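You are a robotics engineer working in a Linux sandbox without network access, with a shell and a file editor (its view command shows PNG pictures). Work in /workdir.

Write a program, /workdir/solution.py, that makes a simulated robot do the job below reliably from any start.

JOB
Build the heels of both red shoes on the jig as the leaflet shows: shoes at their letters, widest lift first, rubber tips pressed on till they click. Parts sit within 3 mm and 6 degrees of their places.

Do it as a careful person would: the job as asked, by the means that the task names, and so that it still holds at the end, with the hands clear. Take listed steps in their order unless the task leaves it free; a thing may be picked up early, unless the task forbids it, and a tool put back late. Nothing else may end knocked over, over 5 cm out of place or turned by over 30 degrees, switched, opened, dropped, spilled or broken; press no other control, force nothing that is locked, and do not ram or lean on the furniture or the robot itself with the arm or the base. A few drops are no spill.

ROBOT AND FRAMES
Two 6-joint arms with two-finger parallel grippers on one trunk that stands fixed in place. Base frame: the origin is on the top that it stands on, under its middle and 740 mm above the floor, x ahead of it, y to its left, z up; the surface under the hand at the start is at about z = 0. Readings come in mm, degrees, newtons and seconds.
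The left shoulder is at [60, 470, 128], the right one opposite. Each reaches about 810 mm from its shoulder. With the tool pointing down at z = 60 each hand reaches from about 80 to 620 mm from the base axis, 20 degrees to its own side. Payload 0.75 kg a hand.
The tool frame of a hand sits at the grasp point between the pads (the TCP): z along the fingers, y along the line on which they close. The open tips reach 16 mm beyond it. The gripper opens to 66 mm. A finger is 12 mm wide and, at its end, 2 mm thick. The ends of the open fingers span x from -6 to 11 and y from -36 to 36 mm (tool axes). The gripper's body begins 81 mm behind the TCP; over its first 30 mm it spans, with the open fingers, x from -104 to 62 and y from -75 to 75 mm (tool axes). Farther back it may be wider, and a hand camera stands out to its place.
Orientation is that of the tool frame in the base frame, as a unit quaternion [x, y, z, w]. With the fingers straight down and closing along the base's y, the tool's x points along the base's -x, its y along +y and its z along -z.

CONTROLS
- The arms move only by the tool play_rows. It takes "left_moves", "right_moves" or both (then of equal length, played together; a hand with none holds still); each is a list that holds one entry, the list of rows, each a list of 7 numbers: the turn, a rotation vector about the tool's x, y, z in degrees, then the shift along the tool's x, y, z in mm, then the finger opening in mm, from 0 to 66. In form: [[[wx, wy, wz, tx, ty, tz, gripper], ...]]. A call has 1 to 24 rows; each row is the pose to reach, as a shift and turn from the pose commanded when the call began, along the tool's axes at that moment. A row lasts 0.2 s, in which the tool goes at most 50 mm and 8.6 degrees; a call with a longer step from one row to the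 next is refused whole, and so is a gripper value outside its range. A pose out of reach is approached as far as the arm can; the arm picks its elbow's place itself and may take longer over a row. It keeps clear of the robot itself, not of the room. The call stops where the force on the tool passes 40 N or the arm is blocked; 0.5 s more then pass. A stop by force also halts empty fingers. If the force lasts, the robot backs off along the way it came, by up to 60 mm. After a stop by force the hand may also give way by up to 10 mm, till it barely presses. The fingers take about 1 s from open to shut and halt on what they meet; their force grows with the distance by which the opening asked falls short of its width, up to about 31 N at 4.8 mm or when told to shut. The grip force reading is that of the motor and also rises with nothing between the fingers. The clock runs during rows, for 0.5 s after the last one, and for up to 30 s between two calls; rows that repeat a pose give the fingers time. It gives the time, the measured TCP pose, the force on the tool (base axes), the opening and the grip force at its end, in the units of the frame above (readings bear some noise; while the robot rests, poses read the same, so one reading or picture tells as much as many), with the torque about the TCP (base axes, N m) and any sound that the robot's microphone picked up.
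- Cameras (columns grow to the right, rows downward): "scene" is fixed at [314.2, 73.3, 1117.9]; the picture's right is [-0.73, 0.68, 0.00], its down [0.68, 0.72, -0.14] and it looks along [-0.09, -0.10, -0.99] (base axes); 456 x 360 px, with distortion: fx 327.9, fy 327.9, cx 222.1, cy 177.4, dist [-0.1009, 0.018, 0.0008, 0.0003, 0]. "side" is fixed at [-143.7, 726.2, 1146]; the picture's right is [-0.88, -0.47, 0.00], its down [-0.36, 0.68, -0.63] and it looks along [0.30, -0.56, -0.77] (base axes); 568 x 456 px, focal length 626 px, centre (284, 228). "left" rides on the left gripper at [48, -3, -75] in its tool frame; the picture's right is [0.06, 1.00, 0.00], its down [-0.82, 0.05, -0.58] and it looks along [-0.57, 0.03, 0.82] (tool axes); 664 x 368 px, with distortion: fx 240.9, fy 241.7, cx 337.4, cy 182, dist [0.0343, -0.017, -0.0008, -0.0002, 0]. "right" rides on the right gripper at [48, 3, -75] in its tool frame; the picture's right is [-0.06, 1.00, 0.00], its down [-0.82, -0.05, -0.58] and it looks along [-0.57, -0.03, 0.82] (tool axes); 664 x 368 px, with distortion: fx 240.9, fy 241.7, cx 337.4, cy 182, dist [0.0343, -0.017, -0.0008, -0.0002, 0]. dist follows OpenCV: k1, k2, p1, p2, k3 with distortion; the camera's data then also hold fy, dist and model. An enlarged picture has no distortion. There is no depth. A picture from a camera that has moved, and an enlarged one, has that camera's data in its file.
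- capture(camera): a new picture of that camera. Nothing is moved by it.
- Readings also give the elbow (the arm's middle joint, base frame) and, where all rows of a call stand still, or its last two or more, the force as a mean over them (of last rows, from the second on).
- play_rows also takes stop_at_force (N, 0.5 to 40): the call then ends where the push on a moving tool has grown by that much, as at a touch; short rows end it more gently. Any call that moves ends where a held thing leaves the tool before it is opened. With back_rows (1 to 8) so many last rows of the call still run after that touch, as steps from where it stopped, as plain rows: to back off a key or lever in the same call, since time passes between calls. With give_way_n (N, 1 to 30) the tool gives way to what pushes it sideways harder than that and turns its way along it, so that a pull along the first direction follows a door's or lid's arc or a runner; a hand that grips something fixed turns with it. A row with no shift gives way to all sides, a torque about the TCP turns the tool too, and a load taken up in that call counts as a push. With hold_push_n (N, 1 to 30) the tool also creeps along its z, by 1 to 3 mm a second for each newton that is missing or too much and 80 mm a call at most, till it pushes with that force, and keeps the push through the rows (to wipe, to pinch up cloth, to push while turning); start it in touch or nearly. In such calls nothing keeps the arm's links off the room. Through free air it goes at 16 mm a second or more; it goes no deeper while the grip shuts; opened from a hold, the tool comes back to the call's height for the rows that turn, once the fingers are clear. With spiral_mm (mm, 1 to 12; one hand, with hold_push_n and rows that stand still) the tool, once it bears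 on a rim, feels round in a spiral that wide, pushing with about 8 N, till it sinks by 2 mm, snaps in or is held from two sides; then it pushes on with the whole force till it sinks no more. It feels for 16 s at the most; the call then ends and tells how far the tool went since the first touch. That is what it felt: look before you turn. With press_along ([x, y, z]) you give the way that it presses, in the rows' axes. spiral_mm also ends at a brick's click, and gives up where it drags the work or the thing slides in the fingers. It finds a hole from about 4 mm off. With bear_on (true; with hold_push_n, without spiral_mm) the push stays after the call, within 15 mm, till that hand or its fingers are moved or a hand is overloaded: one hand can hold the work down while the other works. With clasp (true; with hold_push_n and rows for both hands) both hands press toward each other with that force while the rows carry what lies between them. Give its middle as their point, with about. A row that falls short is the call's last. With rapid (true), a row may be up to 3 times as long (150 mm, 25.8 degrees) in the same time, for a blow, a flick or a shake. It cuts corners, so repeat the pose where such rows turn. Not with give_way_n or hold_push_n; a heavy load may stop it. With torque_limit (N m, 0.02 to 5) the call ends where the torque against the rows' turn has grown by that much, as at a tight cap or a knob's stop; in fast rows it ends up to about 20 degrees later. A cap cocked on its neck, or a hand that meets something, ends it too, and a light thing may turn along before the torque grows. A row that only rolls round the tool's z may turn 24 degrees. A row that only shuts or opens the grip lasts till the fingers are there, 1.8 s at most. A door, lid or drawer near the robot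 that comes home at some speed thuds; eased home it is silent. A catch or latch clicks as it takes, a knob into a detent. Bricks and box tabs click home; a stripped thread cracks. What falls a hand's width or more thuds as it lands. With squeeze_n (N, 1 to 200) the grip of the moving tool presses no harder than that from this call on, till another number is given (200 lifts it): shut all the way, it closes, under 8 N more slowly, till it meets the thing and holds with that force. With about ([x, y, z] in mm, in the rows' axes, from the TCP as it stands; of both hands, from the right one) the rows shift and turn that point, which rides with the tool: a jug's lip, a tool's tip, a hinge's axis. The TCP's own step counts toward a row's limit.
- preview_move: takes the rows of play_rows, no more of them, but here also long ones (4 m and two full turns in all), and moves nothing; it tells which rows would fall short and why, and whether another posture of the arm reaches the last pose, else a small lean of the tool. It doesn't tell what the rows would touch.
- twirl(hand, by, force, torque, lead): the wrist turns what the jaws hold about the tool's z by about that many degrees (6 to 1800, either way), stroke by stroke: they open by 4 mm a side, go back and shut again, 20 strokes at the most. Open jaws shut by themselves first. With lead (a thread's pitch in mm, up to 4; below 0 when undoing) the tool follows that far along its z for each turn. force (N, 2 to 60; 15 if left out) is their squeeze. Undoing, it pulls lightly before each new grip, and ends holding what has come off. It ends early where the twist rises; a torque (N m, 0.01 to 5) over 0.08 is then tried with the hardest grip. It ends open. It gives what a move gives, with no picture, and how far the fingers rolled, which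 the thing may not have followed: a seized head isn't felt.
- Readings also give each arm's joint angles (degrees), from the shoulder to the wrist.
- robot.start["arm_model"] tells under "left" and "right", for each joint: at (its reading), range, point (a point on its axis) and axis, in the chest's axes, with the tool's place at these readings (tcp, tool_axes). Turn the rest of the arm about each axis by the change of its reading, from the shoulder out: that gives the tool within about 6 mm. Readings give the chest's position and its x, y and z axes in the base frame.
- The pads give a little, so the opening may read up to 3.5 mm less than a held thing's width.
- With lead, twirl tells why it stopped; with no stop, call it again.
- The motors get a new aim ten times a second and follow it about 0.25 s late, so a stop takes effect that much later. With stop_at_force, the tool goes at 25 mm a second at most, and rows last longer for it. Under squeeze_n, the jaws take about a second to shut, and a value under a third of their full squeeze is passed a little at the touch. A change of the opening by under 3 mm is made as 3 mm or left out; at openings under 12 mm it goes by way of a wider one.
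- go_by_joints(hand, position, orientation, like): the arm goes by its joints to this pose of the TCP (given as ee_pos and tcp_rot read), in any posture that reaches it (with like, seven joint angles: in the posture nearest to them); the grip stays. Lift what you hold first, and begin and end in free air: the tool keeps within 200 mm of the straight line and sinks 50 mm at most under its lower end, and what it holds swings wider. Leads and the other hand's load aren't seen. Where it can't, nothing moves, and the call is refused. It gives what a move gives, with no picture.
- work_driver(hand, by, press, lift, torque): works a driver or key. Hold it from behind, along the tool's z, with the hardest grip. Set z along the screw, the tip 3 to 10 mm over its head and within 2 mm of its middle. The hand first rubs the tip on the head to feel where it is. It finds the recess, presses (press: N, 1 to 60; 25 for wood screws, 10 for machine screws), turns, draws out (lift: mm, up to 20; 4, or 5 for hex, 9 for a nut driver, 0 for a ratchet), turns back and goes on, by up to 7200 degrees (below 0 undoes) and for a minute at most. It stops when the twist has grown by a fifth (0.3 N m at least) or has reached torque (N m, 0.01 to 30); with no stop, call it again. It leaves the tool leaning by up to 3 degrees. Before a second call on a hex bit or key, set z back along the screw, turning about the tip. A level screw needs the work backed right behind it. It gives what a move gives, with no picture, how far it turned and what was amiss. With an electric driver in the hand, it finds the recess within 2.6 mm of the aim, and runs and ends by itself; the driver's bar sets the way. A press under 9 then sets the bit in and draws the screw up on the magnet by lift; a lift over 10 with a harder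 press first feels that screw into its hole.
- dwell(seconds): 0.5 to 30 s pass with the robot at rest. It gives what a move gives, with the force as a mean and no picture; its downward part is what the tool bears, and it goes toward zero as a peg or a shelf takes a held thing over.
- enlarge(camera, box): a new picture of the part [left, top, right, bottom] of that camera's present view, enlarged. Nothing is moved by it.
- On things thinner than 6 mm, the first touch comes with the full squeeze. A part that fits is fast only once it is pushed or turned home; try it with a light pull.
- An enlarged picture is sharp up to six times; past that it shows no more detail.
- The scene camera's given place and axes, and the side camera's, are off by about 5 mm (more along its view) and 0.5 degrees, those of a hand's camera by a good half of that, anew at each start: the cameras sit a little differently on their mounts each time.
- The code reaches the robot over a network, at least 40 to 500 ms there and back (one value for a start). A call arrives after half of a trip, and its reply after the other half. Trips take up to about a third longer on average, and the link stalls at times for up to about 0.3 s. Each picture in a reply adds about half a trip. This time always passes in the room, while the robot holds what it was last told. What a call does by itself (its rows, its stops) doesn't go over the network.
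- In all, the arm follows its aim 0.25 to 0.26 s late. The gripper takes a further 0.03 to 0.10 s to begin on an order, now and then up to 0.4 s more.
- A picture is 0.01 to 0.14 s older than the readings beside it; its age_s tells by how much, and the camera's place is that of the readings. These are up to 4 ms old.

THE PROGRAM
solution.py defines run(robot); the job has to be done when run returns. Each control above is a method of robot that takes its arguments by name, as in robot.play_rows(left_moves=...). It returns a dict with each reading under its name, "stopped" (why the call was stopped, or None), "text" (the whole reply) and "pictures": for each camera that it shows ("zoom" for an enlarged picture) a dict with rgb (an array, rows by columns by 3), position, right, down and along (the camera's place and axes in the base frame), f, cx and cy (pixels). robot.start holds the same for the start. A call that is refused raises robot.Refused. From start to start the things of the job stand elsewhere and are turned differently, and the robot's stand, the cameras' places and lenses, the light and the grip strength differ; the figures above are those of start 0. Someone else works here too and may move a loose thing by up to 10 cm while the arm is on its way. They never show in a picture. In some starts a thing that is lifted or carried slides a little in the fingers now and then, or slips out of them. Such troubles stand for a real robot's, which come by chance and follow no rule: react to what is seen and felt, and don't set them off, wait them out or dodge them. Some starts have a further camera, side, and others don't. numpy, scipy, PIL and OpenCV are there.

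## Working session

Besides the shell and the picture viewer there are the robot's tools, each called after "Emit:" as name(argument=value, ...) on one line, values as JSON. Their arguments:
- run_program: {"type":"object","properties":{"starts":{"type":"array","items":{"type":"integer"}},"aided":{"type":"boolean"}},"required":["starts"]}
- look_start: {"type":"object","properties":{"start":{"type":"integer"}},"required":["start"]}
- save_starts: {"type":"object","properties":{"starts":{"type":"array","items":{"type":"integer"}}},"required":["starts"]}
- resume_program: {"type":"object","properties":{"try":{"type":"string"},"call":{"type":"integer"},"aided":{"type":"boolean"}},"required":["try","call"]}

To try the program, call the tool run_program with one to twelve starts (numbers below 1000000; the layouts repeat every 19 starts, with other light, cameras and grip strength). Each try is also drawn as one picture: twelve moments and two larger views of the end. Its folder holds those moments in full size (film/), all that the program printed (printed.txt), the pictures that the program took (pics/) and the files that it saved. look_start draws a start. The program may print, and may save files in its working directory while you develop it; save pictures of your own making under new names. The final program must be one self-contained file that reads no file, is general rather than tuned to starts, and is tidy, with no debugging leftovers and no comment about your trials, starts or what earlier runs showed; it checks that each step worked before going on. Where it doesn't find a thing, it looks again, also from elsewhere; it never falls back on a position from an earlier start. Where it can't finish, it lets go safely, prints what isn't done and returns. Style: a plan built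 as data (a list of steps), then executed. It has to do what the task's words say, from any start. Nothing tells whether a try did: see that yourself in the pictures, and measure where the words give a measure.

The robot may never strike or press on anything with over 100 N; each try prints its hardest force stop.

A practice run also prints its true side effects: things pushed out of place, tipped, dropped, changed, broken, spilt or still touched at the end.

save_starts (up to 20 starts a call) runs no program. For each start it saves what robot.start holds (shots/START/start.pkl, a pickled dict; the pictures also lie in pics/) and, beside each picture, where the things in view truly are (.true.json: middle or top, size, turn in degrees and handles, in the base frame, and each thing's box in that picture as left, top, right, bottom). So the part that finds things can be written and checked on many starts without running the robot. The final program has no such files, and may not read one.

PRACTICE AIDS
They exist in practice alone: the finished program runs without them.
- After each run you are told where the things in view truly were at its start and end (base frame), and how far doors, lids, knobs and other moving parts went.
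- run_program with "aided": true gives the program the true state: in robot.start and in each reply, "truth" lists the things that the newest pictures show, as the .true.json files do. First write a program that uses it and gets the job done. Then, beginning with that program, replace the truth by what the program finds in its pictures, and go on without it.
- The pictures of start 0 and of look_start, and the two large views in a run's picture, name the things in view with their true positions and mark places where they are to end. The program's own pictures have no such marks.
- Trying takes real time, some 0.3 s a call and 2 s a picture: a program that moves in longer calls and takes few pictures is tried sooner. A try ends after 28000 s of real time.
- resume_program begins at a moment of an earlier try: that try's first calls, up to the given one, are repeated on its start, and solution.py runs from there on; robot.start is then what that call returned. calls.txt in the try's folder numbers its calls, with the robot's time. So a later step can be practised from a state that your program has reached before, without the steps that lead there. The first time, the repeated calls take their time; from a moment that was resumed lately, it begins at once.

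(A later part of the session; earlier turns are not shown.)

```bash
cd /workdir && cat mk.py && cat src/a_geometry.py src/b_shapes.py
```

```text
import glob,sys
s=''.join(open(f).read() for f in sorted(glob.glob('/workdir/src/*.py'))).rstrip('\n')+'\n'
open('/workdir/main.py','w').write(s)
if len(sys.argv)>1 and sys.argv[1]=='final': open('/workdir/solution.py','w').write(s)
elif len(sys.argv)>1: open('/workdir/solution.py','w').write(s+'\n\n'+open('/workdir/dbg.py').read()+'\n'+' '.join(sys.argv[2:])+'\n')
"""Builds the heels of both red shoes on the heeling jig.

Each hand works on the shoe and the parts of its own side. The hand cameras fit outline models of
the things to every picture, and one Kalman filter turns these fits into the poses of the things and
the errors of the arms. The job itself is the list PLAN at the end of the file.

Lengths are in mm, angles in degrees. A pose is a 4 x 4 matrix; a twist is a turn and a shift.
"""
from collections import namedtuple
from functools import cached_property

import cv2
import numpy as np
from numpy.linalg import inv, norm
from scipy.spatial import ConvexHull
from scipy.spatial.transform import Rotation

DEG = np.pi / 180
UP = np.array([0.0, 0.0, 1.0])
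SIDES = {"right": -1, "left": 1}


class Setback(Exception):
    """A step did not work out."""


# ---------------------------------------------------------------- geometry

def compose(rotation, shift):
    result = np.eye(4)
    result[:3, :3], result[:3, 3] = rotation, shift
    return result


def pose(x=0.0, y=0.0, z=0.0, yaw=0.0, pitch=0.0, roll=0.0):
    return compose(Rotation.from_euler("ZYX", [yaw, pitch, roll], degrees=True).as_matrix(), [x, y, z])


def hand_pose(x, y, z, lean=0.0, yaw=0.0):
    """The tool pointing down, its fingers leaning ahead by lean."""
    return pose(x, y, z, yaw, 180 - lean)


def raised(frame, height):
    return pose(z=height) @ frame


def backed(frame, distance):
    return frame @ pose(z=-distance)


def heading(frame):
    return np.arctan2(frame[1, 0], frame[0, 0]) / DEG


def levelled(frame):
    return pose(*frame[:3, 3], yaw=heading(frame))


def tilt(frame):
    return np.arccos(np.clip(frame[2, 2], -1, 1)) / DEG


def turn_of(frame):
    return Rotation.from_matrix(frame[:3, :3]).as_rotvec(degrees=True)


def turned(frames, vectors):
    return vectors @ np.swapaxes(frames[..., :3, :3], -1, -2)


def placed(frames, points):
    return turned(frames, points) + frames[..., None, :3, 3]


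def unit(vectors):
    return vectors / (norm(vectors, axis=-1, keepdims=True) + 1e-12)


def skew(vectors):
    return np.cross(np.eye(3), vectors[..., None, :])


def screw_terms(turns):
    """The rotation for these turns, and the matrix that takes a twist's shift to the pose's."""
    cross = skew(turns * DEG)
    square = cross @ cross
    angle = np.maximum(norm(turns, axis=-1) * DEG, 1e-4)[..., None, None]
    sine, versine = np.sin(angle) / angle, (1 - np.cos(angle)) / angle ** 2
    return (np.eye(3) + sine * cross + versine * square,
            np.eye(3) + versine * cross + (1 - sine) / angle ** 2 * square)


def exp(twists):
    rotation, sweep = screw_terms(twists[..., :3])
    result = np.zeros(twists.shape[:-1] + (4, 4))
    result[..., :3, :3], result[..., :3, 3:], result[..., 3, 3] = rotation, sweep @ twists[..., 3:, None], 1
    return result


def log(frame):
    turn = turn_of(frame)
    return np.r_[turn, np.linalg.solve(screw_terms(turn)[1], frame[:3, 3])]


def adjoint(frame):
    """Takes twists from the frame's axes to those of its parent."""
    result = np.zeros((6, 6))
    result[:3, :3] = result[3:, 3:] = frame[:3, :3]
    result[3:, :3] = DEG * skew(frame[:3, 3]) @ frame[:3, :3]
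    return result


def offset(frame, goal, way=UP):
    """How far a pose is from its goal: across the given way, along it, and in degrees."""
    shift = frame[:3, 3] - goal[:3, 3]
    return norm(np.cross(shift, way)), shift @ way, norm(turn_of(inv(frame) @ goal))


def stages(length):
    """Fractions of a way of this many steps, setting off and arriving gently."""
    steps = np.arange(int(np.ceil(length)) + 2)
    speeds = np.minimum(np.minimum(steps, steps[::-1]) * 0.35 + 0.35, 1)
    return np.cumsum(speeds) / speeds.sum()


def between(start, end, pace):
    """Poses on the straight way from start to end, at most pace apart."""
    turn, shift = turn_of(inv(start) @ end), end[:3, 3] - start[:3, 3]
    return [compose(start[:3, :3] @ Rotation.from_rotvec(turn * part, degrees=True).as_matrix(),
                    start[:3, 3] + shift * part) for part in stages(max(norm(shift) / pace, norm(turn) / 6))]


# ---------------------------------------------------------------- what the things look like

# Colours as log(red / green), log(green / blue) and brightness.
COLOURS = {"steel": (0.01, 0.0, 95), "wood": (0.10, 0.23, 210), "tan": (0.19, 0.30, 190),
           "red": (1.35, -0.05, 130), "brown": (0.38, 0.25, 110), "cream": (0.06, 0.14, 215),
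           "orange": (0.50, 0.62, 175), "grey": (0.04, 0.01, 150), "black": (-0.05, -0.02, 42)}

# The parts from the bottom up: colour, how far the top face reaches to the back and to the side of
# the middle between its two holes, and by how much the bottom face is larger.
PARTS = {"brown lift": ("brown", 28.8, 26.5, 1.03), "cream lift": ("cream", 27.2, 24.75, 1.03),
         "orange lift": ("orange", 25.55, 22.95, 1.035), "grey lift": ("grey", 23.95, 21.15, 1.035),
         "rubber tip": ("black", 23.1, 20.27, 0.99)}
TIP = "rubber tip"
HALF_HEEL = np.array([[-1, -0.912, -0.807, -0.605, -0.308, 0.088, 0.88], [0.311, 0.54, 0.68, 0.828, 0.938, 1, 0.972]])
# Where the ribs of a tip's tread lie, and their half lengths.
RIBS = {-14: 11, -7: 15, 0: 16, 7: 16, 14: 16}
# The height of a lift, of a tip, and of a tip with its ribs.
LAYER, TIP_BODY, TREAD = 7.0, 7.4, 8.4
PIN_X, PIN_HEIGHT = 10.0, 32.5

# The left sole, from the heel seat between the pins: x, its two borders in y, and its height.
SOLE = np.array([
    [-29.8, 8.75, -8.75, 0], [-27.6, 14.5, -14.5, 0], [-24.0, 19.4, -19.5, 0], [-18.8, 22.9, -23.0, 0],
    [-11.8, 25.4, -25.5, 0], [-3.8, 27.3, -27.5, 0], [4.2, 27.8, -28.0, 0], [14.2, 27.5, -27.7, 0],
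    [24.2, 26.8, -27.7, 0], [34.2, 25.6, -28.2, 0.5], [44.2, 24.6, -29.3, 2.7], [54.2, 23.7, -30.4, 6.6],
    [64.2, 23.0, -30.7, 12.0], [74.2, 24.4, -31.7, 17.1], [84.2, 28.0, -34.2, 22.7], [94.2, 32.0, -36.5, 27.8],
    [104.2, 35.7, -38.0, 31.5], [114.2, 39.3, -39.7, 33.7], [124.2, 41.3, -40.0, 34.2], [134.2, 41.5, -38.7, 34.2],
    [146.2, 41.1, -36.7, 34.2], [158.2, 39.9, -34.2, 34.2], [170.2, 37.6, -30.4, 34.2], [182.2, 34.6, -26.1, 34.2],
    [190.2, 32.2, -22.9, 34.2], [196.8, 24.4, -15.2, 34.2]])
SOLE_THICKNESS = 3.5
# Along the shoe: the far side of the last, and where the red upper ends.
CREST = ([-30, -20, -8, 40, 70, 85, 100, 115, 150, 185, 197], [-20, -70, -80, -78, -61, -45, -27, -14, -3, 5, 15])
TOPLINE = ([-30, 0, 40, 60, 95, 115, 197], [-55, -58, -47, -37, -12, -8, 15])
SHOE_MIDDLE = pose(70, 0, -15)
SEAT_ON_JIG, SEAT_ON_BOARD = (-84.0, 52.0, 112.0), (-83.0, -87.4, 96.0)
# How high the parts lie on the blocks of their board.
BLOCK_HEIGHT = 16.0

# Borders of the letters as (up, right) in letter heights, with the paint on their left.
LETTERS = {
    "left": [[(0, 0), (0, 0.76), (0.15, 0.76), (0.15, 0.2), (1, 0.2), (1, 0), (0, 0)]],
    "right": [[(0.73, 0.85), (0.88, 0.79), (1, 0.59), (1, 0), (0, 0), (0, 0.2), (0.385, 0.2), (0.385, 0.455),
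               (0, 0.69), (0, 0.925), (0.38, 0.635)],
              [(0.535, 0.53), (0.535, 0.2), (0.83, 0.2), (0.83, 0.53)]],
}


def outline(x, left, right, z):
    """A closed outline, counter-clockwise from above, from the two borders of a face."""
    x, left, right, z = np.broadcast_arrays(x, left, right, z)
    return np.r_[np.c_[x, right, z], np.c_[x, left, z][::-1]].astype(float)


def circle(x, y, z, radius, corners=12):
    angles = (np.arange(corners) + 0.5) * 2 * np.pi / corners
    return np.c_[x + radius * np.cos(angles), y + radius * np.sin(angles), np.full(corners, z)]


class Shape:
    """Samples of a thing's edges and colours, and the convex solids with which it hides others.

    An edge shows where just one of the two faces that meet in it is turned to the camera. A top
    rim or a mark's border also shows where the wall or the mark looks broad enough. A plain shape
    is of one colour, which lies on the left of its edges.
    """

    def __init__(self, spacing, plain=False):
        self.spacing, self.plain = spacing, plain
        self.samples, self.solids, self.patches = [], [], []

    def edge(self, start, end, face, other_face, painted=False, breadth=0.0, spacing=None):
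        length = norm(end - start)
        count = max(1, round(length / (spacing or self.spacing)))
        for part in (np.arange(count) + 0.5) / count:
            self.samples.append(np.r_[start + (end - start) * part, unit(end - start), face, other_face,
                                      painted, breadth, length / count])

    def prism(self, top, bottom, rims=True, corners=False, solid=True):
        ahead = np.roll(top, -1, axis=0) - top
        walls = unit(np.cross(ahead, top - bottom))
        for i in range(len(top)):
            j = (i + 1) % len(top)
            if rims:
                lid = unit(np.cross([ahead[i, 0], 0, ahead[i, 2]], [0, ahead[i, 0], 0]) + 1e-6 * UP)
                self.edge(top[i], top[j], lid, walls[i], breadth=norm(top[i] - bottom[i]))
                self.edge(bottom[i], bottom[j], -lid, walls[i])
            if corners:
                self.edge(top[i], bottom[i], walls[i - 1], walls[i])
        if solid:
            self.solid(np.r_[top, bottom])

    def paint(self, border, spacing, breadth=99.0):
        """The border of a dark mark on a level face; the mark lies on its left."""
        for start, end in zip(border, border[1:]):
            self.edge(start, end, UP, UP, painted=True, breadth=breadth, spacing=spacing)

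    def letter(self, side, x, y, z, height):
        for border in LETTERS[side]:
            self.paint(np.array([(x + up * height, y - right * height, z) for up, right in border]), height / 5)

    def solid(self, points):
        self.solids.append(np.unique(ConvexHull(points).equations.round(3), axis=0))

    def patch(self, colour, points, facing=UP, weight=1.0):
        """Points that have this colour, or with a negative weight points that lack it."""
        self.patches.append((colour, points, np.broadcast_to(facing, points.shape), weight / len(points)))

    def finished(self):
        table = np.array(self.samples)
        self.points, self.along, self.face, self.other_face = np.split(table[:, :12], 4, axis=1)
        self.painted, self.breadth, self.length = table[:, 12] > 0, table[:, 13], table[:, 14]
        return self


def plate_shape(half_x, half_y, top, bevel, colour):
    shape = Shape(spacing=9)
    shape.prism(outline([-half_x, half_x], half_y, -half_y, top),
                outline([bevel - half_x, half_x - bevel], half_y - bevel, bevel - half_y, 0))
    ring = circle(0, 0, 0, 1, 24)
    ring *= [half_x, half_y, 0] / abs(ring).max(axis=1, keepdims=True)
    shape.patch(colour, np.r_[ring * 0.9, ring[::3] * 0.5] + top * UP)
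    shape.patch(colour, ring * 1.12, weight=-0.6)
    return shape


def jig_shape():
    top = 9.5
    shape = plate_shape(120, 99.8, top, 1.1, "steel")
    for sign in SIDES.values():
        x, y = SEAT_ON_JIG[0] + PIN_X, sign * SEAT_ON_JIG[1]
        shape.prism(circle(x, y, 31.5, 11), circle(x, y, top, 11), corners=True)
        shape.prism(circle(x, y, 51, 4), circle(x, y, 32, 4), rims=False, corners=True)
        middle, half = sign * np.array([54.5, 54]), np.array([28.1, 23.5])
        rest = outline([68.7, 101.8], middle + half, middle - half, 116)
        shape.prism(rest, rest - 107 * UP, rims=False, corners=True)
    shape.letter("left", -15.5, 63.8, top, 32.4)
    shape.letter("left", -114.35, 59.9, top, 21)
    shape.letter("right", -15.15, -38.85, top, 31.7)
    shape.letter("right", -114.1, -43.5, top, 20.5)
    return shape.finished()


def board_shape(side):
    shape = plate_shape(125.2, 135.3, 7.8, 0.4, "wood")
    middle = SIDES[side] * SEAT_ON_BOARD[1]
    post = outline([66, 105], middle + 29, middle - 29, 102)
    shape.solid(np.r_[post, post - 94 * UP])
    peg = circle(SEAT_ON_BOARD[0] + PIN_X, middle, 34, 5)
    shape.solid(np.r_[peg, peg - 26 * UP])
    block = outline([-15.5, 14.5], 13, -13, BLOCK_HEIGHT - 0.5)
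    for x in (-85, 0, 85):
        for y in (12, 94):
            shape.solid(np.r_[block, block - 8 * UP] + [x, SIDES[side] * y, 0])
    return shape.finished()


def shoe_shape(side):
    shape = Shape(spacing=5)
    x, left, right, z = SOLE.T
    if side == "right":
        left, right = -right, -left
    sole = outline(x, left, right, z)
    shape.prism(sole, sole - SOLE_THICKNESS * UP, solid=False)
    for pin in (-PIN_X, PIN_X):
        shape.prism(circle(pin, 0, PIN_HEIGHT - 3, 2.55), circle(pin, 0, 3, 2.55), rims=False, corners=True)
    shape.letter(side, 133.65, {"left": 11.25, "right": 8.5}[side], 34.2, 25.5)
    crest, topline = (np.c_[sole[:, :2] * [1, width], np.interp(sole[:, 0], *line)]
                      for width, line in ((0.3, CREST), (0.8, TOPLINE)))
    for start, end in ((-30, 35), (34, 65), (64, 115), (114, 198)):
        piece = (sole[:, 0] > start) & (sole[:, 0] < end)
        shape.solid(np.r_[sole[piece], topline[piece], crest[piece]])
    shape.patch("tan", outline(x, left - 8, right + 8, z)[3::2])
    sideways = unit(sole * [0, 1, 0])
    for depth in (0.3, 0.8):
        shape.patch("red", (sole + depth * (topline - sole))[1::2], facing=sideways[1::2], weight=1.2)
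    last = (topline + crest)[abs(sole[:, 0] - 38) < 52] / 2
    shape.patch("tan", last, facing=unit(last * [0, 1, 0]) - 1.5 * UP, weight=0.6)
    around = np.r_[sole[::3] + 12 * UP, crest[::3] * [1.08, 1, 1] - 8 * UP]
    shape.patch("red", around, facing=unit(around * [0, 1, 0]), weight=-1.6)
    return shape.finished()


def part_shape(name):
    shape = Shape(spacing=4, plain=True)
    colour, length, width, flare = PARTS[name]
    x, y = HALF_HEEL * [[length], [width]]
    top = outline(x, y, -y, TIP_BODY if name == TIP else LAYER)
    shape.prism(top, top * [flare, flare, 0])
    if name == TIP:
        for middle, half in RIBS.items():
            rib = outline([middle - 1.2, middle + 1.2], half, -half, TREAD)
            shape.paint(rib[[0, 3, 2, 1, 0]], 10, breadth=2.4)
    else:
        for hole in (-PIN_X, PIN_X):
            rim = circle(hole, 0, LAYER, 2.88, 10)
            for start, end in zip(rim, np.roll(rim, 1, axis=0)):
                shape.edge(start, end, UP, -UP)
    shape.patch(colour, top * [0.75, 0.75, 1])
    shape.patch(colour, top * [1.35, 1.35, 0.5], weight=-0.5)
    if colour == "brown":
        shape.patch("tan", top * [0.75, 0.75, 1], weight=-1)
    return shape.finished()


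def finger_lines(sign, opening):
    """The line along a finger that borders it in its camera's picture: outer side, tip, inner side."""
    line = np.array([[12.25, 11.56, -5], [8.2, 0.98, 17], [8.2, 0, 16.7], [-1.9, -0.1, 16.7], [-17.06, 4.1, -25]])
    return (line + [0, opening / 2, 0]) * [1, sign, 1]


def hand_points():
    """Points that fill the open gripper, from blocks given as (x, y, z) of two corners of each end."""
    blocks = [((-3, 33, 16), (9, 36, 16), (-34, 35, -50), (30, 64, -50)),
              ((-34, 35, -50), (30, 64, -50), (-30, 40, -73), (30, 64, -73)),
              ((-30, 0, -73), (30, 78, -73), (-30, 0, -98), (30, 78, -98)),
              ((40, 0, -72), (62, 15, -72), (40, 0, -90), (62, 15, -90)),
              ((-112, 0, -95), (-40, 25, -95), (-112, 0, -135), (-40, 25, -135)),
              ((-40, 0, -110), (40, 40, -110), (-45, 0, -240), (45, 45, -240))]
    points = []
    for near, far, back_near, back_far in np.array(blocks, float):
        pitch = 8 - near[2] / 20
        for part in np.linspace(0, 1, int((near[2] - back_near[2]) / pitch) + 2):
            low, high = near + part * (back_near - near), far + part * (back_far - far)
            points += [(x, y, low[2]) for x in np.linspace(low[0], high[0], int((high[0] - low[0]) / pitch) + 2)
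                       for y in np.linspace(low[1], high[1], int((high[1] - low[1]) / pitch) + 2)]
    return np.r_[points, np.multiply(points, [1, -1, 1])]


def finger_shape(opening):
    shape = Shape(spacing=2.5)
    for sign in (1, -1):
        line = finger_lines(sign, opening)
        for i in (0, 2, 3):
            shape.edge(line[i], line[i + 1], -UP, UP)
    return shape.finished()
```

```bash
cd /workdir && cat src/c_belief.py src/d_vision.py
```

```text
# ---------------------------------------------------------------- what is known, and how well

def spread(tip, yaw, across, height):
    """Standard deviations of a pose's six errors."""
    return np.array([tip, tip, yaw, across, across, height], float)


class Belief:
    """One Gaussian over the errors of all poses and joint offsets, six numbers for each."""

    def __init__(self):
        self.blocks, self.cov = [], np.zeros((0, 0))

    def add(self, block, deviations):
        block.belief, block.at = self, slice(len(self.cov), len(self.cov) + 6)
        self.blocks.append(block)
        self.cov = np.pad(self.cov, (0, 6))
        self.loosen(block, deviations)
        return block

    def loosen(self, block, deviations, keep=1.0, about=None):
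        """Makes a block less certain; about is the pose, in its frame, in whose axes it may have moved."""
        root = np.diag(deviations) if about is None else adjoint(about) * deviations
        self.cov[block.at] *= keep
        self.cov[:, block.at] *= keep
        self.cov[block.at, block.at] += root @ root.T

    def absorb(self, relation, measured, information, pull):
        """Takes in a fitted pose; relation() gives that pose as believed, with its Jacobian."""
        before = [block.value for block in self.blocks]
        change = np.zeros(len(self.cov))
        for _ in range(6):
            believed, jacobian = relation()
            miss = log(believed @ inv(measured)) - jacobian @ change
            if np.any(change) and norm(miss + jacobian @ change - expected) < 0.02:
                break
            cross = self.cov @ jacobian.T
            gain = cross @ inv(np.eye(6) + information @ jacobian @ cross)
            change = gain @ (pull - information @ miss)
            expected = miss + jacobian @ change
            for block, value in zip(self.blocks, before):
                block.value = block.moved(value, change[block.at])
        self.cov -= gain @ information @ cross.T
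        self.cov = (self.cov + self.cov.T) / 2


class Offsets:
    """By how much an arm's joints stand off their readings."""

    def __init__(self):
        self.value = np.zeros(6)

    @staticmethod
    def moved(value, change):
        return value + change


class Frame:
    """An uncertain pose, given in its parent's frame, or in the room's if it has none."""

    def __init__(self, value, parent=None):
        self.value, self.parent = value, parent

    @staticmethod
    def moved(value, change):
        return value @ exp(change)

    def state(self):
        """The pose in the room, and the Jacobian of its twist over the belief's errors."""
        base, jacobian = self.parent.state() if self.parent else (np.eye(4), np.zeros((6, len(self.belief.cov))))
        own = base @ self.value
        jacobian[:, self.at] += adjoint(own)
        return own, jacobian

    @property
    def pose(self):
        return self.parent.pose @ self.value if self.parent else self.value

    def seen_from(self, other):
        (own, jacobian), (base, base_jacobian) = self.state(), other.state()
        return inv(base) @ own, adjoint(inv(base)) @ (jacobian - base_jacobian)

    def hand_to(self, parent):
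        """Lets the frame ride on another parent from now on."""
        own, jacobian = self.seen_from(parent) if parent else self.state()
        mix = np.eye(len(self.belief.cov))
        mix[self.at] = adjoint(inv(own)) @ jacobian
        self.belief.cov = mix @ self.belief.cov @ mix.T
        self.value, self.parent = own, parent


class Thing(Frame):
    """Something that can be seen; its place is where it belongs, as another thing and a pose on that."""

    def __init__(self, name, shape, parent=None, landmark=False, nudge=None):
        super().__init__(np.eye(4), parent)
        self.name, self.shape, self.landmark, self.nudge, self.found = name, shape, landmark, nudge, False
        self.middle, self.place = np.eye(4), None

    @property
    def pivot(self):
        """The pose about which the thing moves by chance: the tool's if it is held, else its middle."""
        return inv(self.value) if isinstance(self.parent, Arm) else self.middle

    def loosen(self, deviations, keep=1.0):
        self.belief.loosen(self, deviations, keep, self.pivot)

    def suppose(self, value, deviations, parent=None):
        """Forgets where the thing was and starts from a guess."""
        self.value, self.parent = value, parent
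        self.loosen(deviations, keep=0)


# ---------------------------------------------------------------- seeing

Fit = namedtuple("Fit", "pose information pull support count surprise colour")
STILL = np.zeros(6)


def sample(image, places):
    places = places.astype(np.float32)
    return cv2.remap(image, places[..., 0], places[..., 1], cv2.INTER_LINEAR, borderMode=cv2.BORDER_REPLICATE)


class Picture:
    """A hand camera's picture, with the part that the fingers hide masked out."""

    BINS = 8

    def __init__(self, data, camera, fingers, opening):
        self.camera = camera
        self.rgb = cv2.GaussianBlur(data["rgb"].astype(np.float32), (0, 0), 0.7)
        self.focal = np.array([data["f"], data.get("fy", data["f"])])
        self.centre = np.array([data["cx"], data["cy"]]) - 0.5
        self.distortion = data.get("dist", np.zeros(5))
        self.height, self.width = self.rgb.shape[:2]
        self.whole = np.pad(np.ones((self.height - 8, self.width - 8), np.uint8), 4)
        self.free = self.whole.copy()
        to_camera = inv(camera.pose) @ fingers.pose
        for sign, border in ((-1, -2000), (1, 2000)):
            outer, *tip, inner = self.project(placed(to_camera, finger_lines(sign, opening)))
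            shoulder = tip[0] + (outer - tip[0]) * 1.8
            foot = tip[-1] + (inner - tip[-1]) * 4
            corners = np.int32([(border, shoulder[1] - 40), shoulder, *tip, foot, (border, foot[1])])
            cv2.fillPoly(self.free, [corners], 0)
        self.free = cv2.erode(self.free, np.ones((9, 9), np.uint8))
        self.likeness = {}

    def project(self, points):
        """Pixels of points given in the camera's axes."""
        depth = np.maximum(points[..., 2], 1e-3)
        x, y = points[..., 0] / depth, points[..., 1] / depth
        k1, k2, p1, p2, k3 = self.distortion
        r2 = np.minimum(x * x + y * y, 3.0)
        gain = 1 + r2 * (k1 + r2 * (k2 + r2 * k3))
        return np.stack([x * gain + 2 * p1 * x * y + p2 * (r2 + 2 * x * x),
                         y * gain + 2 * p2 * x * y + p1 * (r2 + 2 * y * y)], axis=-1) * self.focal + self.centre

    def cells(self, pixels):
        """Rows and columns of pixels; those outside fall on the masked border."""
        return (np.clip(pixels[..., 1] + 0.5, 0, self.height - 1).astype(int),
                np.clip(pixels[..., 0] + 0.5, 0, self.width - 1).astype(int))

    @cached_property
    def gradient(self):
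        """The gradient of the channel that changes most, relative to the brightness."""
        level = self.rgb.mean(axis=2, keepdims=True) + 40
        dx, dy = (cv2.Sobel(self.rgb, -1, *order, scale=1 / 8) / level for order in ((1, 0), (0, 1)))
        channel = (dx * dx + dy * dy).argmax(axis=2)[..., None]
        return tuple(np.take_along_axis(part, channel, 2)[..., 0] for part in (dx, dy))

    @cached_property
    def faint(self):
        """The weakest gradient that stands out from the grain."""
        return max(0.012, 2.2 * np.median(np.hypot(*self.gradient)[self.free > 0]))

    @cached_property
    def edge_distance(self):
        """For each direction, how far each pixel is from an edge that runs that way."""
        dx, dy = self.gradient
        scale = 100 / self.faint
        edges = cv2.Canny(*(np.int16(np.clip(part * scale, -9000, 9000)) for part in (dx, dy)), 110, 220, L2gradient=True)
        direction = np.arctan2(dy, dx) / np.pi * self.BINS
        return np.array([cv2.distanceTransform(
            np.uint8(~((edges > 0) & (abs((direction - k + self.BINS / 2) % self.BINS - self.BINS / 2) < 0.9))),
            cv2.DIST_L2, 3) for k in range(self.BINS)])

    @cached_property
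    def logs(self):
        return np.log(cv2.GaussianBlur(self.rgb, (0, 0), 1.2) + 8)

    def colour(self, name):
        """How much each pixel is like the named colour, from 0 to 1."""
        if name not in self.likeness:
            logs, (warm, yellow, level) = self.logs, COLOURS[name]
            leeway = 0.075 + 0.17 * np.hypot(warm, yellow)
            miss = (((logs[..., 0] - logs[..., 1] - warm) ** 2 + (logs[..., 1] - logs[..., 2] - yellow) ** 2) / leeway ** 2
                    + ((logs.max(axis=2) - np.log(level + 8)) / 0.5) ** 2)
            self.likeness[name] = 1 / (1 + (miss / 3.5) ** 2)
        return self.likeness[name]

    def edges(self, shape, frames, chosen=slice(None)):
        """The shape's edge samples: places before the camera, pixels, normals and whether they face it."""
        points, along = placed(frames, shape.points[chosen]), turned(frames, shape.along[chosen])
        eye = -np.einsum("...ji,...j->...i", frames[..., :3, :3], frames[..., :3, 3])
        sight = eye[..., None, :] - shape.points[chosen]
        sight /= (sight * sight).sum(axis=-1, keepdims=True) ** 0.5
        one, other = ((sight * faces[chosen]).sum(axis=-1) for faces in (shape.face, shape.other_face))
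        broad = other * shape.breadth[chosen] * self.focal[0] > 2.2 * points[..., 2]
        facing = (one * other < 0) | (one > 0.2 * shape.painted[chosen]) & broad
        run = along[..., :2] * points[..., 2:] - points[..., :2] * along[..., 2:]
        return points, self.project(points), unit(run[..., ::-1] * [-1, 1]), facing & (points[..., 2] > 20)

    def tint(self, shape, frame):
        """The colour that a plain shape shows at this pose, as logarithms."""
        if shape.plain:
            pixels = self.project(placed(frame, shape.patches[0][1]))
            shown = self.free[self.cells(pixels)] > 0
            if shown.any():
                return np.median(np.log(self.rgb[self.cells(pixels[shown])] + 8), axis=0)
        return None

    def nearest_edges(self, pixels, normals, painted, reach, tint):
        """How far along each normal the best edge lies, and how strong it is."""
        steps = np.arange(-np.ceil(reach) - 2, np.ceil(reach) + 2.1, 0.5)
        line = pixels[:, None] + steps[:, None] * normals[:, None]
        aside = (normals[:, ::-1] * [1, -1])[:, None]
        profile = sum(sample(self.rgb, line + k * aside) for k in (-1, 0, 1)) / 3
        slope = profile[:, 4:-2] - profile[:, 2:-4]
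        strength = np.where(painted[:, None], np.maximum(slope.mean(axis=2), 0), np.sqrt((slope ** 2).mean(axis=2)))
        before, here, after = strength[:, :-2], strength[:, 1:-1], strength[:, 2:]
        contrast = here / (profile[:, 4:-4].mean(axis=2) + 40) * ((here >= before) & (here > after))
        if tint is not None:
            inside = np.log(profile[:, :-8] + 8) - tint
            contrast *= np.hypot(inside.std(axis=2) / 0.16, (inside.mean(axis=2) + 0.12) / 0.7) < 1
        best = (np.sqrt(contrast) * np.exp(-0.5 * (steps[4:-4] / (0.7 * reach)) ** 2)).argmax(axis=1)
        before, here, after, contrast = (part[np.arange(len(best)), best] for part in (before, here, after, contrast))
        return steps[4:-4][best] + np.clip(0.25 * (before - after) / (before + after - 2 * here - 1e-9), -.3, .3), contrast

    def leverage(self, points, normals):
        """How the edges move along their normals with a twist in the camera's axes."""
        slope = np.c_[normals, -(normals * points[:, :2]).sum(axis=1) / points[:, 2]] * self.focal[0] / points[:, 2:]
        return np.c_[np.cross(points, slope) * DEG, slope]

    def colour_score(self, shape, frames):
        total = 0
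        for name, points, facing, weight in shape.patches:
            seen = placed(frames, points)
            cells = self.cells(self.project(seen))
            shown = self.free[cells] * ((turned(frames, facing) * seen).sum(axis=-1) < 0)
            total = total + weight * ((self.colour(name)[cells] - 0.4) * shown).sum(axis=-1)
        return total

    def blob_score(self, shape, frames):
        """How much a plain shape stands out at these poses: of its colour within, and of another around."""
        (name, inner, *_), (_, outer, *_) = shape.patches[:2]
        within, around = (self.cells(self.project(placed(frames, points))) for points in (inner, outer))
        contrast = norm(self.logs[around] - np.median(self.logs[within], axis=1, keepdims=True), axis=2)
        return ((self.colour(name)[within] * self.free[within]).mean(axis=1) - 0.25) * np.tanh(contrast / 0.12).mean(axis=1)

    def score(self, shape, frames, slack, mask):
        """How well the shape matches at each of these poses, give or take slack pixels."""
        chosen = slice(None, None, 1 + len(shape.points) // (130 if slack > 3 else 260))
        _, pixels, normals, facing = self.edges(shape, frames, chosen)
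        cells = self.cells(pixels)
        direction = np.rint(np.arctan2(normals[..., 1], normals[..., 0]) / np.pi * self.BINS).astype(int) % self.BINS
        match = np.maximum(1 - self.edge_distance[(direction, *cells)] / (2 * slack), 0)
        edges = ((match - 0.25) * facing * mask[cells]).sum(axis=-1) / (facing.sum(axis=-1) + 1)
        return edges + 0.6 * self.colour_score(shape, frames)


def hidden(points, eye, solids):
    """Which points lie in or behind one of these convex solids, seen from the eye."""
    result = np.zeros(len(points), bool)
    for planes in solids:
        outside = points @ planes[:, :3].T + planes[:, 3]
        gap = outside.max(axis=1, keepdims=True)
        margin = np.clip(gap - 1, -1.5, 1.5)
        start, end = eye @ planes[:, :3].T + planes[:, 3] - margin, outside - margin
        crossing = start / (start - end + 1e-9)
        enter = np.where(start > end, crossing, 0).max(axis=1)
        leave = np.where(start < end, crossing, 1).min(axis=1)
        result |= (enter < leave) | (gap[:, 0] < -1.5)
    return result


class Sighting:
    """The attempt to see one thing in one picture, supposing that it may have moved by some leeway."""

    def __init__(self, picture, thing, others, leeway=STILL):
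        self.picture, self.thing, self.shape, self.leeway = picture, thing, thing.shape, leeway
        self.mask = picture.free if self.shape.solids else picture.whole
        self.blockers = [(inv(other.pose) @ picture.camera.pose, other.shape.solids)
                         for other in others if other is not thing and other.found]
        self.expected, jacobian = self.relation()
        root = adjoint(self.expected @ thing.pivot) * leeway
        self.cov = jacobian @ thing.belief.cov @ jacobian.T + root @ root.T + 1e-6 * np.eye(6)

    def relation(self):
        return self.thing.seen_from(self.picture.camera)

    def visible(self, frame):
        points, pixels, _, facing = self.picture.edges(self.shape, frame)
        shown = np.flatnonzero(facing & (self.mask[self.picture.cells(pixels)] > 0))
        for to_other, solids in [(inv(frame), self.shape.solids)] + self.blockers:
            shown = shown[~hidden(placed(to_other, points[shown]), to_other[:3, 3], solids)]
        return shown

    def doubt(self, shown):
        """By how many pixels these edges may lie off their expected places, and their leverage."""
        points, _, normals, _ = self.picture.edges(self.shape, self.expected, shown)
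        leverage = self.picture.leverage(points, normals)
        return np.sqrt(np.percentile((leverage @ self.cov * leverage).sum(axis=1), 85)), leverage

    def search(self, random, doubt, leverage):
        """The best matching pose among those that the belief allows, by a narrowing random search."""
        stiffness, prior = leverage.T @ leverage / len(leverage), inv(self.cov)
        slack = np.clip(doubt / 3, 2, 12)
        twists = random.multivariate_normal(np.zeros(6), 1.5 * self.cov, int(np.clip(60 * doubt ** 1.3, 400, 6000)))
        for _ in range(4 + int(2 * np.log2(slack))):
            scores = (self.picture.score(self.shape, exp(twists) @ self.expected, slack, self.mask)
                      - 0.004 * (twists @ prior * twists).sum(axis=1))
            best = twists[np.argsort(-scores)[:30]]
            step = inv(prior + stiffness * (2.5 / slack) ** 2)
            twists = np.r_[best, np.repeat(best, 12, axis=0) + random.multivariate_normal(np.zeros(6), step, 360)]
            slack = max(1.5, slack * 0.72)
        return exp(best[0]) @ self.expected

    def fit(self, frame, reach):
        """Draws the shape's edges onto those of the picture, from this pose on."""
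        picture, prior = self.picture, inv(self.cov)
        for round_ in range(7):
            if round_ in (0, 3):
                shown, tint = self.visible(frame), picture.tint(self.shape, frame)
            if len(shown) < 6:
                return None
            points, pixels, normals, _ = picture.edges(self.shape, frame, shown)
            scale = picture.focal[0] / points[:, 2]
            offsets, contrast = picture.nearest_edges(pixels, normals, self.shape.painted[shown], reach, tint)
            variance = 0.3 ** 2 + (0.15 * scale) ** 2 + (0.6 * picture.faint / (contrast + 1e-6)) ** 2
            share = np.minimum(self.shape.length[shown] * scale / 10, 1) * (contrast > 0.7 * picture.faint)
            leverage, step = picture.leverage(points, normals), np.zeros(6)
            strayed = log(frame @ inv(self.expected))
            for _ in range(3):
                left = offsets - leverage @ step
                weights = share / variance / (1 + left ** 2 / (2 * variance + (reach - 1.5) ** 2 / 4))
                information = leverage.T @ (leverage * weights[:, None])
                step = np.linalg.solve(information + prior, leverage.T @ (weights * offsets) - prior @ strayed)
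            frame, reach = exp(step) @ frame, max(1.5, reach * 0.7)
        left, strayed = offsets - leverage @ step, strayed + step
        agree = (abs(left) < 0.7 + 0.25 * scale) & (contrast > picture.faint)
        support = np.average(agree, weights=1 - 0.5 * self.shape.plain * self.shape.painted[shown])
        return Fit(frame, information, leverage.T @ (weights * left), support, len(shown),
                   strayed @ prior @ strayed, picture.colour_score(self.shape, frame))

    def attempt(self, random, wanted):
        """The thing's fit, or None if too little of it is in view to judge."""
        shown = self.visible(self.expected)
        if len(shown) < 12:
            return None
        doubt, leverage = self.doubt(shown)
        if doubt > 2.5 and not wanted and len(shown) < 45:
            return None
        fit = self.fit(self.expected, np.clip(2.5 * doubt, 2, 6)) if doubt < 4 or self.thing.found else None
        if doubt > 1.5 and not (fit and fit.support > 0.85):
            other = self.fit(self.search(random, doubt, leverage), 3)
            fit = max(filter(None, (fit, other)), key=merit, default=None)
        return fit

    def accept(self, fit):
        noise = np.diag(np.square(spread(0.04, 0.04, 0.1, 0.1)))
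        damping = inv(np.eye(6) + fit.information @ noise)
        self.thing.loosen(self.leeway)
        self.thing.belief.absorb(self.relation, fit.pose, damping @ fit.information, damping @ fit.pull)
        self.thing.found = True


def merit(fit):
    return fit.support * fit.count / (fit.count + 10) + 0.3 * fit.colour - 0.003 * fit.surprise


def credible(fit):
    return fit is not None and fit.support > 0.5 + 2 / fit.count and fit.surprise < 45
```

```bash
cd /workdir && cat src/e_arm.py
```

```text
# ---------------------------------------------------------------- the arms

JOINTS = [0, 1, 3, 4, 5, 6]
OPEN = 66.0
FINGER_REACH = 16.7
# Where the two corners of a fingertip lie on the tool's x.
FINGERTIP = (-1.9, 8.2)
# The elbow's bend at the arm's longest reach, and the least with which it does fine work.
FULL_STRETCH, LEAST_BEND = 26.0, 55.0
# How far the joints may stand off their readings: for good, and changing with the posture.
BIAS = np.array([2.0, 2.0, 2.0, 3.0, 3.0, 3.0])
FLEX = np.array([0.15, 0.25, 0.3, 0.25, 0.3, 0.25])
# Each joint comes up to a precise pose from this far off, so that its friction is the same every time.
# The shoulder always comes from above; the others come the way that they will go on.
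RUN_UP = np.array([0.8, -2.2, -1.5, 1.0, 1.3, 1.5])
EITHER_WAY = np.array([True, False, True, True, True, True])
# How far shoulder and elbow give way, in degrees for each N m.
COMPLIANCE = np.array([0, 0.39, 0.305, 0, 0, 0])
# How far a thing may slide in the fingers, in the tool's axes.
SLIDE = np.array([2.0, 5.0, 3.0, 3.0, 0.5, 3.0])


class Arm:
    """One arm: its readings, the pose last commanded, and the frames that truly ride on it."""

    def __init__(self, robot, side, belief):
        self.robot, self.side, self.belief = robot, side, belief
        start, model = robot.start, robot.start["arm_model"][side]
        chest = compose(np.transpose(start["chest axes"]), start["chest position"])
        axes, points = unit(np.array(model["axis"])[JOINTS]), np.array(model["point"])[JOINTS]
        self.screws = np.c_[axes, DEG * np.cross(points, axes)] @ adjoint(chest).T
        self.home = chest @ compose(Rotation.from_matrix(np.transpose(model["tool_axes"])).as_matrix(), model["tcp"])
        self.home_angles = np.array(model["at"])[JOINTS]
        self.range = np.array(model["range"], float)[JOINTS].T
        self.limits = self.range + [[2], [-2]]
        self.limits[0, 2] = FULL_STRETCH
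        self.stand = belief.add(Frame(np.eye(4)), spread(0.15, 0.1, 2, 2))
        self.bias, self.flex = belief.add(Offsets(), BIAS), belief.add(Offsets(), FLEX)
        self.angles = self.home_angles
        self.note(start)
        self.lens = inv(self.reading) @ self.camera_reading(start["pictures"][side])
        self.camera = belief.add(Frame(self.lens, self), spread(0.4, 0.4, 2.5, 2.5))
        self.fingers = belief.add(Thing(f"{side} fingers", finger_shape(OPEN), self), spread(0.3, 0.3, 0.6, 0.6))
        self.aim, self.grip, self.load, self.sounds = self.reading, OPEN, None, ""
        self.lag, self.slack, self.wound, self.visited = np.zeros(6), np.zeros(6), RUN_UP, self.angles

    # ------------------------------------------------------------ kinematics

    def forward(self, angles):
        """The tool's pose at these joint angles, and its Jacobian."""
        frame, columns = np.eye(4), []
        for screw, link in zip(self.screws, exp(self.screws * (angles - self.home_angles)[:, None])):
            columns.append(adjoint(frame) @ screw)
            frame = frame @ link
        return frame @ self.home, np.transpose(columns)

    def inverse(self, goal, angles, limits):
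        """The joint angles that come closest to the goal, the tool's place counting before its lean."""
        for _ in range(40):
            frame, jacobian = self.forward(angles)
            jacobian, miss = adjoint(inv(frame)) @ jacobian, log(inv(frame) @ goal)
            step = np.linalg.solve(jacobian.T @ jacobian + 0.02 * np.eye(6), jacobian.T @ miss)
            free = (angles + step > limits[0]) & (angles + step < limits[1])
            if not free.all():
                step[~free] = (np.clip(angles + step, *limits) - angles)[~free]
                step[free] = np.linalg.lstsq(jacobian[:, free], miss - jacobian[:, ~free] @ step[~free], rcond=None)[0]
            angles = np.clip(angles + step / max(1, abs(step).max() / 15), *limits)
            if abs(step).max() < 0.003:
                break
        return angles

    def posture(self, goal):
        """The joint readings at which the tool truly stands at the goal, and by how much it falls short."""
        offsets, goal = self.bias.value + self.flex.value, inv(self.stand.pose) @ goal
        results = []
        for seed in [self.angles + offsets] + [np.r_[self.home_angles[:3], 0, 90, roll] for roll in (0, -120, 120)]:
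            angles = self.inverse(goal, seed, self.limits)
            results.append((angles - offsets, norm(log(inv(goal) @ self.forward(angles)[0])) + 99 * (angles[4] < 8)))
            if results[-1][1] < 0.1:
                break
        return min(results, key=lambda result: round(result[1]))

    def angles_for(self, goal):
        return self.posture(goal)[0]

    def state(self):
        stand, jacobian = self.stand.state()
        frame, columns = self.forward(self.angles + self.bias.value + self.flex.value)
        jacobian[:, self.bias.at] = jacobian[:, self.flex.at] = adjoint(stand) @ columns
        return stand @ frame @ self.remainder, jacobian

    @property
    def pose(self):
        return self.state()[0]

    # ------------------------------------------------------------ readings

    @staticmethod
    def camera_reading(data):
        axes = np.transpose([data["right"], data["down"], data["along"]])
        return compose(Rotation.from_matrix(axes).as_matrix(), data["position"])

    def set_reading(self, reading, rough_angles):
        angles = self.inverse(reading, rough_angles, self.range)
        keep = np.exp(-0.5 * (norm(angles - self.angles) / 35) ** 2)
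        self.flex.value = self.flex.value * keep
        self.belief.loosen(self.flex, FLEX * np.sqrt(1.003 - keep ** 2), keep)
        self.reading, self.angles = reading, angles
        self.remainder = inv(self.forward(angles)[0]) @ reading

    def note(self, reply):
        read = {key.removeprefix(self.side + "_"): value for key, value in reply.items()}
        self.set_reading(compose(Rotation.from_quat(read["tcp_rot"]).as_matrix(), read["ee_pos"]),
                         np.array(read["joint angles"])[JOINTS])
        self.width, self.force, self.reply = read["width"], np.array(read["contact_force"]), reply

    def photograph(self):
        data = self.robot.capture(camera=self.side)["pictures"][self.side]
        self.set_reading(self.camera_reading(data) @ inv(self.lens), self.angles)
        return Picture(data, self.camera, self.fingers, self.width)

    def trail(self):
        """How far the joints are behind their command."""
        return self.inverse(self.aim, self.angles, self.range) - self.angles

    # ------------------------------------------------------------ moving

    def aim_at(self, angles):
        return self.forward(np.clip(angles + self.lag, *self.limits))[0]

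    def play(self, aims):
        """Commands these poses in turn."""
        for first in range(0, len(aims), 24):
            steps, width = [inv(self.aim) @ aim for aim in aims[first:first + 24]], self.width
            rows = [[*turn_of(step).tolist(), *step[:3, 3].tolist(), self.grip] for step in steps]
            try:
                self.note(self.robot.play_rows(**{f"{self.side}_moves": [rows]}))
            except self.robot.Refused as refusal:
                raise Setback(f"a move of the {self.side} arm was refused: {refusal}") from None
            stopped, short = self.reply["stopped"], "out of reach" in self.reply["text"]
            self.aim = self.reading if stopped else self.aim_at(self.angles) if short else self.aim @ steps[-1]
            self.sounds += str(self.reply.get("heard") or "")
            if self.load and self.width < 25:
                thing = self.let_go()
                thing.found = False
                raise Setback(f"the {thing.name} is not in the fingers")
            if self.load and 0.7 < abs(self.width - width) < 5:
                self.load.loosen(SLIDE)
            if stopped or short:
                raise Setback(f"the {self.side} arm was {stopped or 'out of reach'}")

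    def let_go(self, parent=None):
        thing, self.load = self.load, None
        thing.hand_to(parent)
        return thing

    def route(self, postures, pace):
        """Commands that lead through these postures: straight, or joint by joint where the wrist swings far."""
        aims, last = [self.aim], self.angles
        for angles in postures:
            if abs(angles - last)[3:].max() < 60:
                aims += between(aims[-1], self.aim_at(angles), pace)
            else:
                for part in stages(abs(angles - last).max() / 4):
                    aim = self.aim_at(last + part * (angles - last))
                    short = offset(aims[-1], aim)[2] < 8 and norm((aim - aims[-1])[:3, 3]) < 45
                    aims += [aim] if short else between(aims[-1], aim, pace)
            last = angles
        return aims[1:]

    def move(self, *goals, pace=36.0):
        """Takes the tool through these true poses."""
        self.play(self.route([self.angles_for(goal) for goal in goals], pace))

    def approach(self, goal, away=UP, via=(), pace=36.0):
        """Brings the tool to the goal from the side away, with its joints' friction taken up."""
        angles = self.angles_for(goal)
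        leaving = self.angles_for(pose(*10 * away) @ goal) - angles
        run_up = np.where(EITHER_WAY & (leaving * RUN_UP < -0.1 * RUN_UP ** 2), -RUN_UP, RUN_UP)
        self.lag += (np.sign(self.wound) - np.sign(run_up)) * self.slack / 2
        self.wound, again = run_up, abs(angles - self.visited).max() < 3 and (run_up == self.wound).all()
        aims = self.route([self.angles_for(way) for way in via] + [angles + run_up], pace)
        self.play(aims + [self.aim_at(angles + run_up * part) for part in (1, 0.7, 0.45, 0.25, 0.1, 0, 0)])
        self.lag += (np.clip(self.trail(), -12, 12) - self.lag) * (0.6 if again else 1)
        self.visited = angles

    def gauge_friction(self):
        """Measures how much command each joint swallows when it turns back."""
        self.approach(self.pose)
        self.play(between(self.aim, self.aim_at(self.angles + 1.5 * self.wound), 15))
        self.slack = np.minimum(abs(self.trail() - self.lag), abs(RUN_UP))

    def advance(self, goal, away=UP, extra=0.0):
        """Goes on to the goal, pushing by up to extra beyond it; gives how far the tool stays short of it."""
        end = self.aim_at(self.angles_for(goal))
        self.play(between(self.aim, end, 5) + [end])
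        while (short := offset(self.pose, goal, away)[1]) > 0.8 and extra > 0:
            push = min(short + 0.3, extra)
            extra -= push
            self.play([pose(*-push * part * away) @ self.aim for part in (0.5, 1, 1)])
        return short

    def effort(self, force):
        """The further command with which the joints pull the tool straight up with this force."""
        frame, jacobian = self.forward(self.angles)
        return force * COMPLIANCE * (adjoint(pose(*-frame[:3, 3])) @ jacobian)[5] / DEG / 1000

    def push(self, forces, done):
        """Pushes straight down with each of these forces in turn till done(), and eases off again."""
        start = self.aim
        angles = self.angles + self.trail()
        for force in forces:
            aim = self.forward(angles - self.effort(force))[0]
            self.play(between(self.aim, aim, 6) + [aim])
            if done():
                break
        self.play(between(self.aim, start, 12))

    def rise(self, height, weight=0.0, pace=14.0):
        """Goes straight up, making up for the joints' friction and for a new load of this weight."""
        here = self.pose
        angles = self.angles_for(raised(here, height))
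        way = np.sign(self.angles_for(raised(here, 10)) - self.angles_for(here))
        turning = (way * self.wound > 0) & (abs(angles - self.angles) > 0.7)
        extra = np.where(turning, way * self.slack, 0) + self.effort(weight)
        first = self.aim_at(self.angles + extra)
        self.play(between(self.aim, first, 15) + between(first, self.aim_at(angles + extra), pace))

        self.grip = opening
        self.play([self.aim])
```

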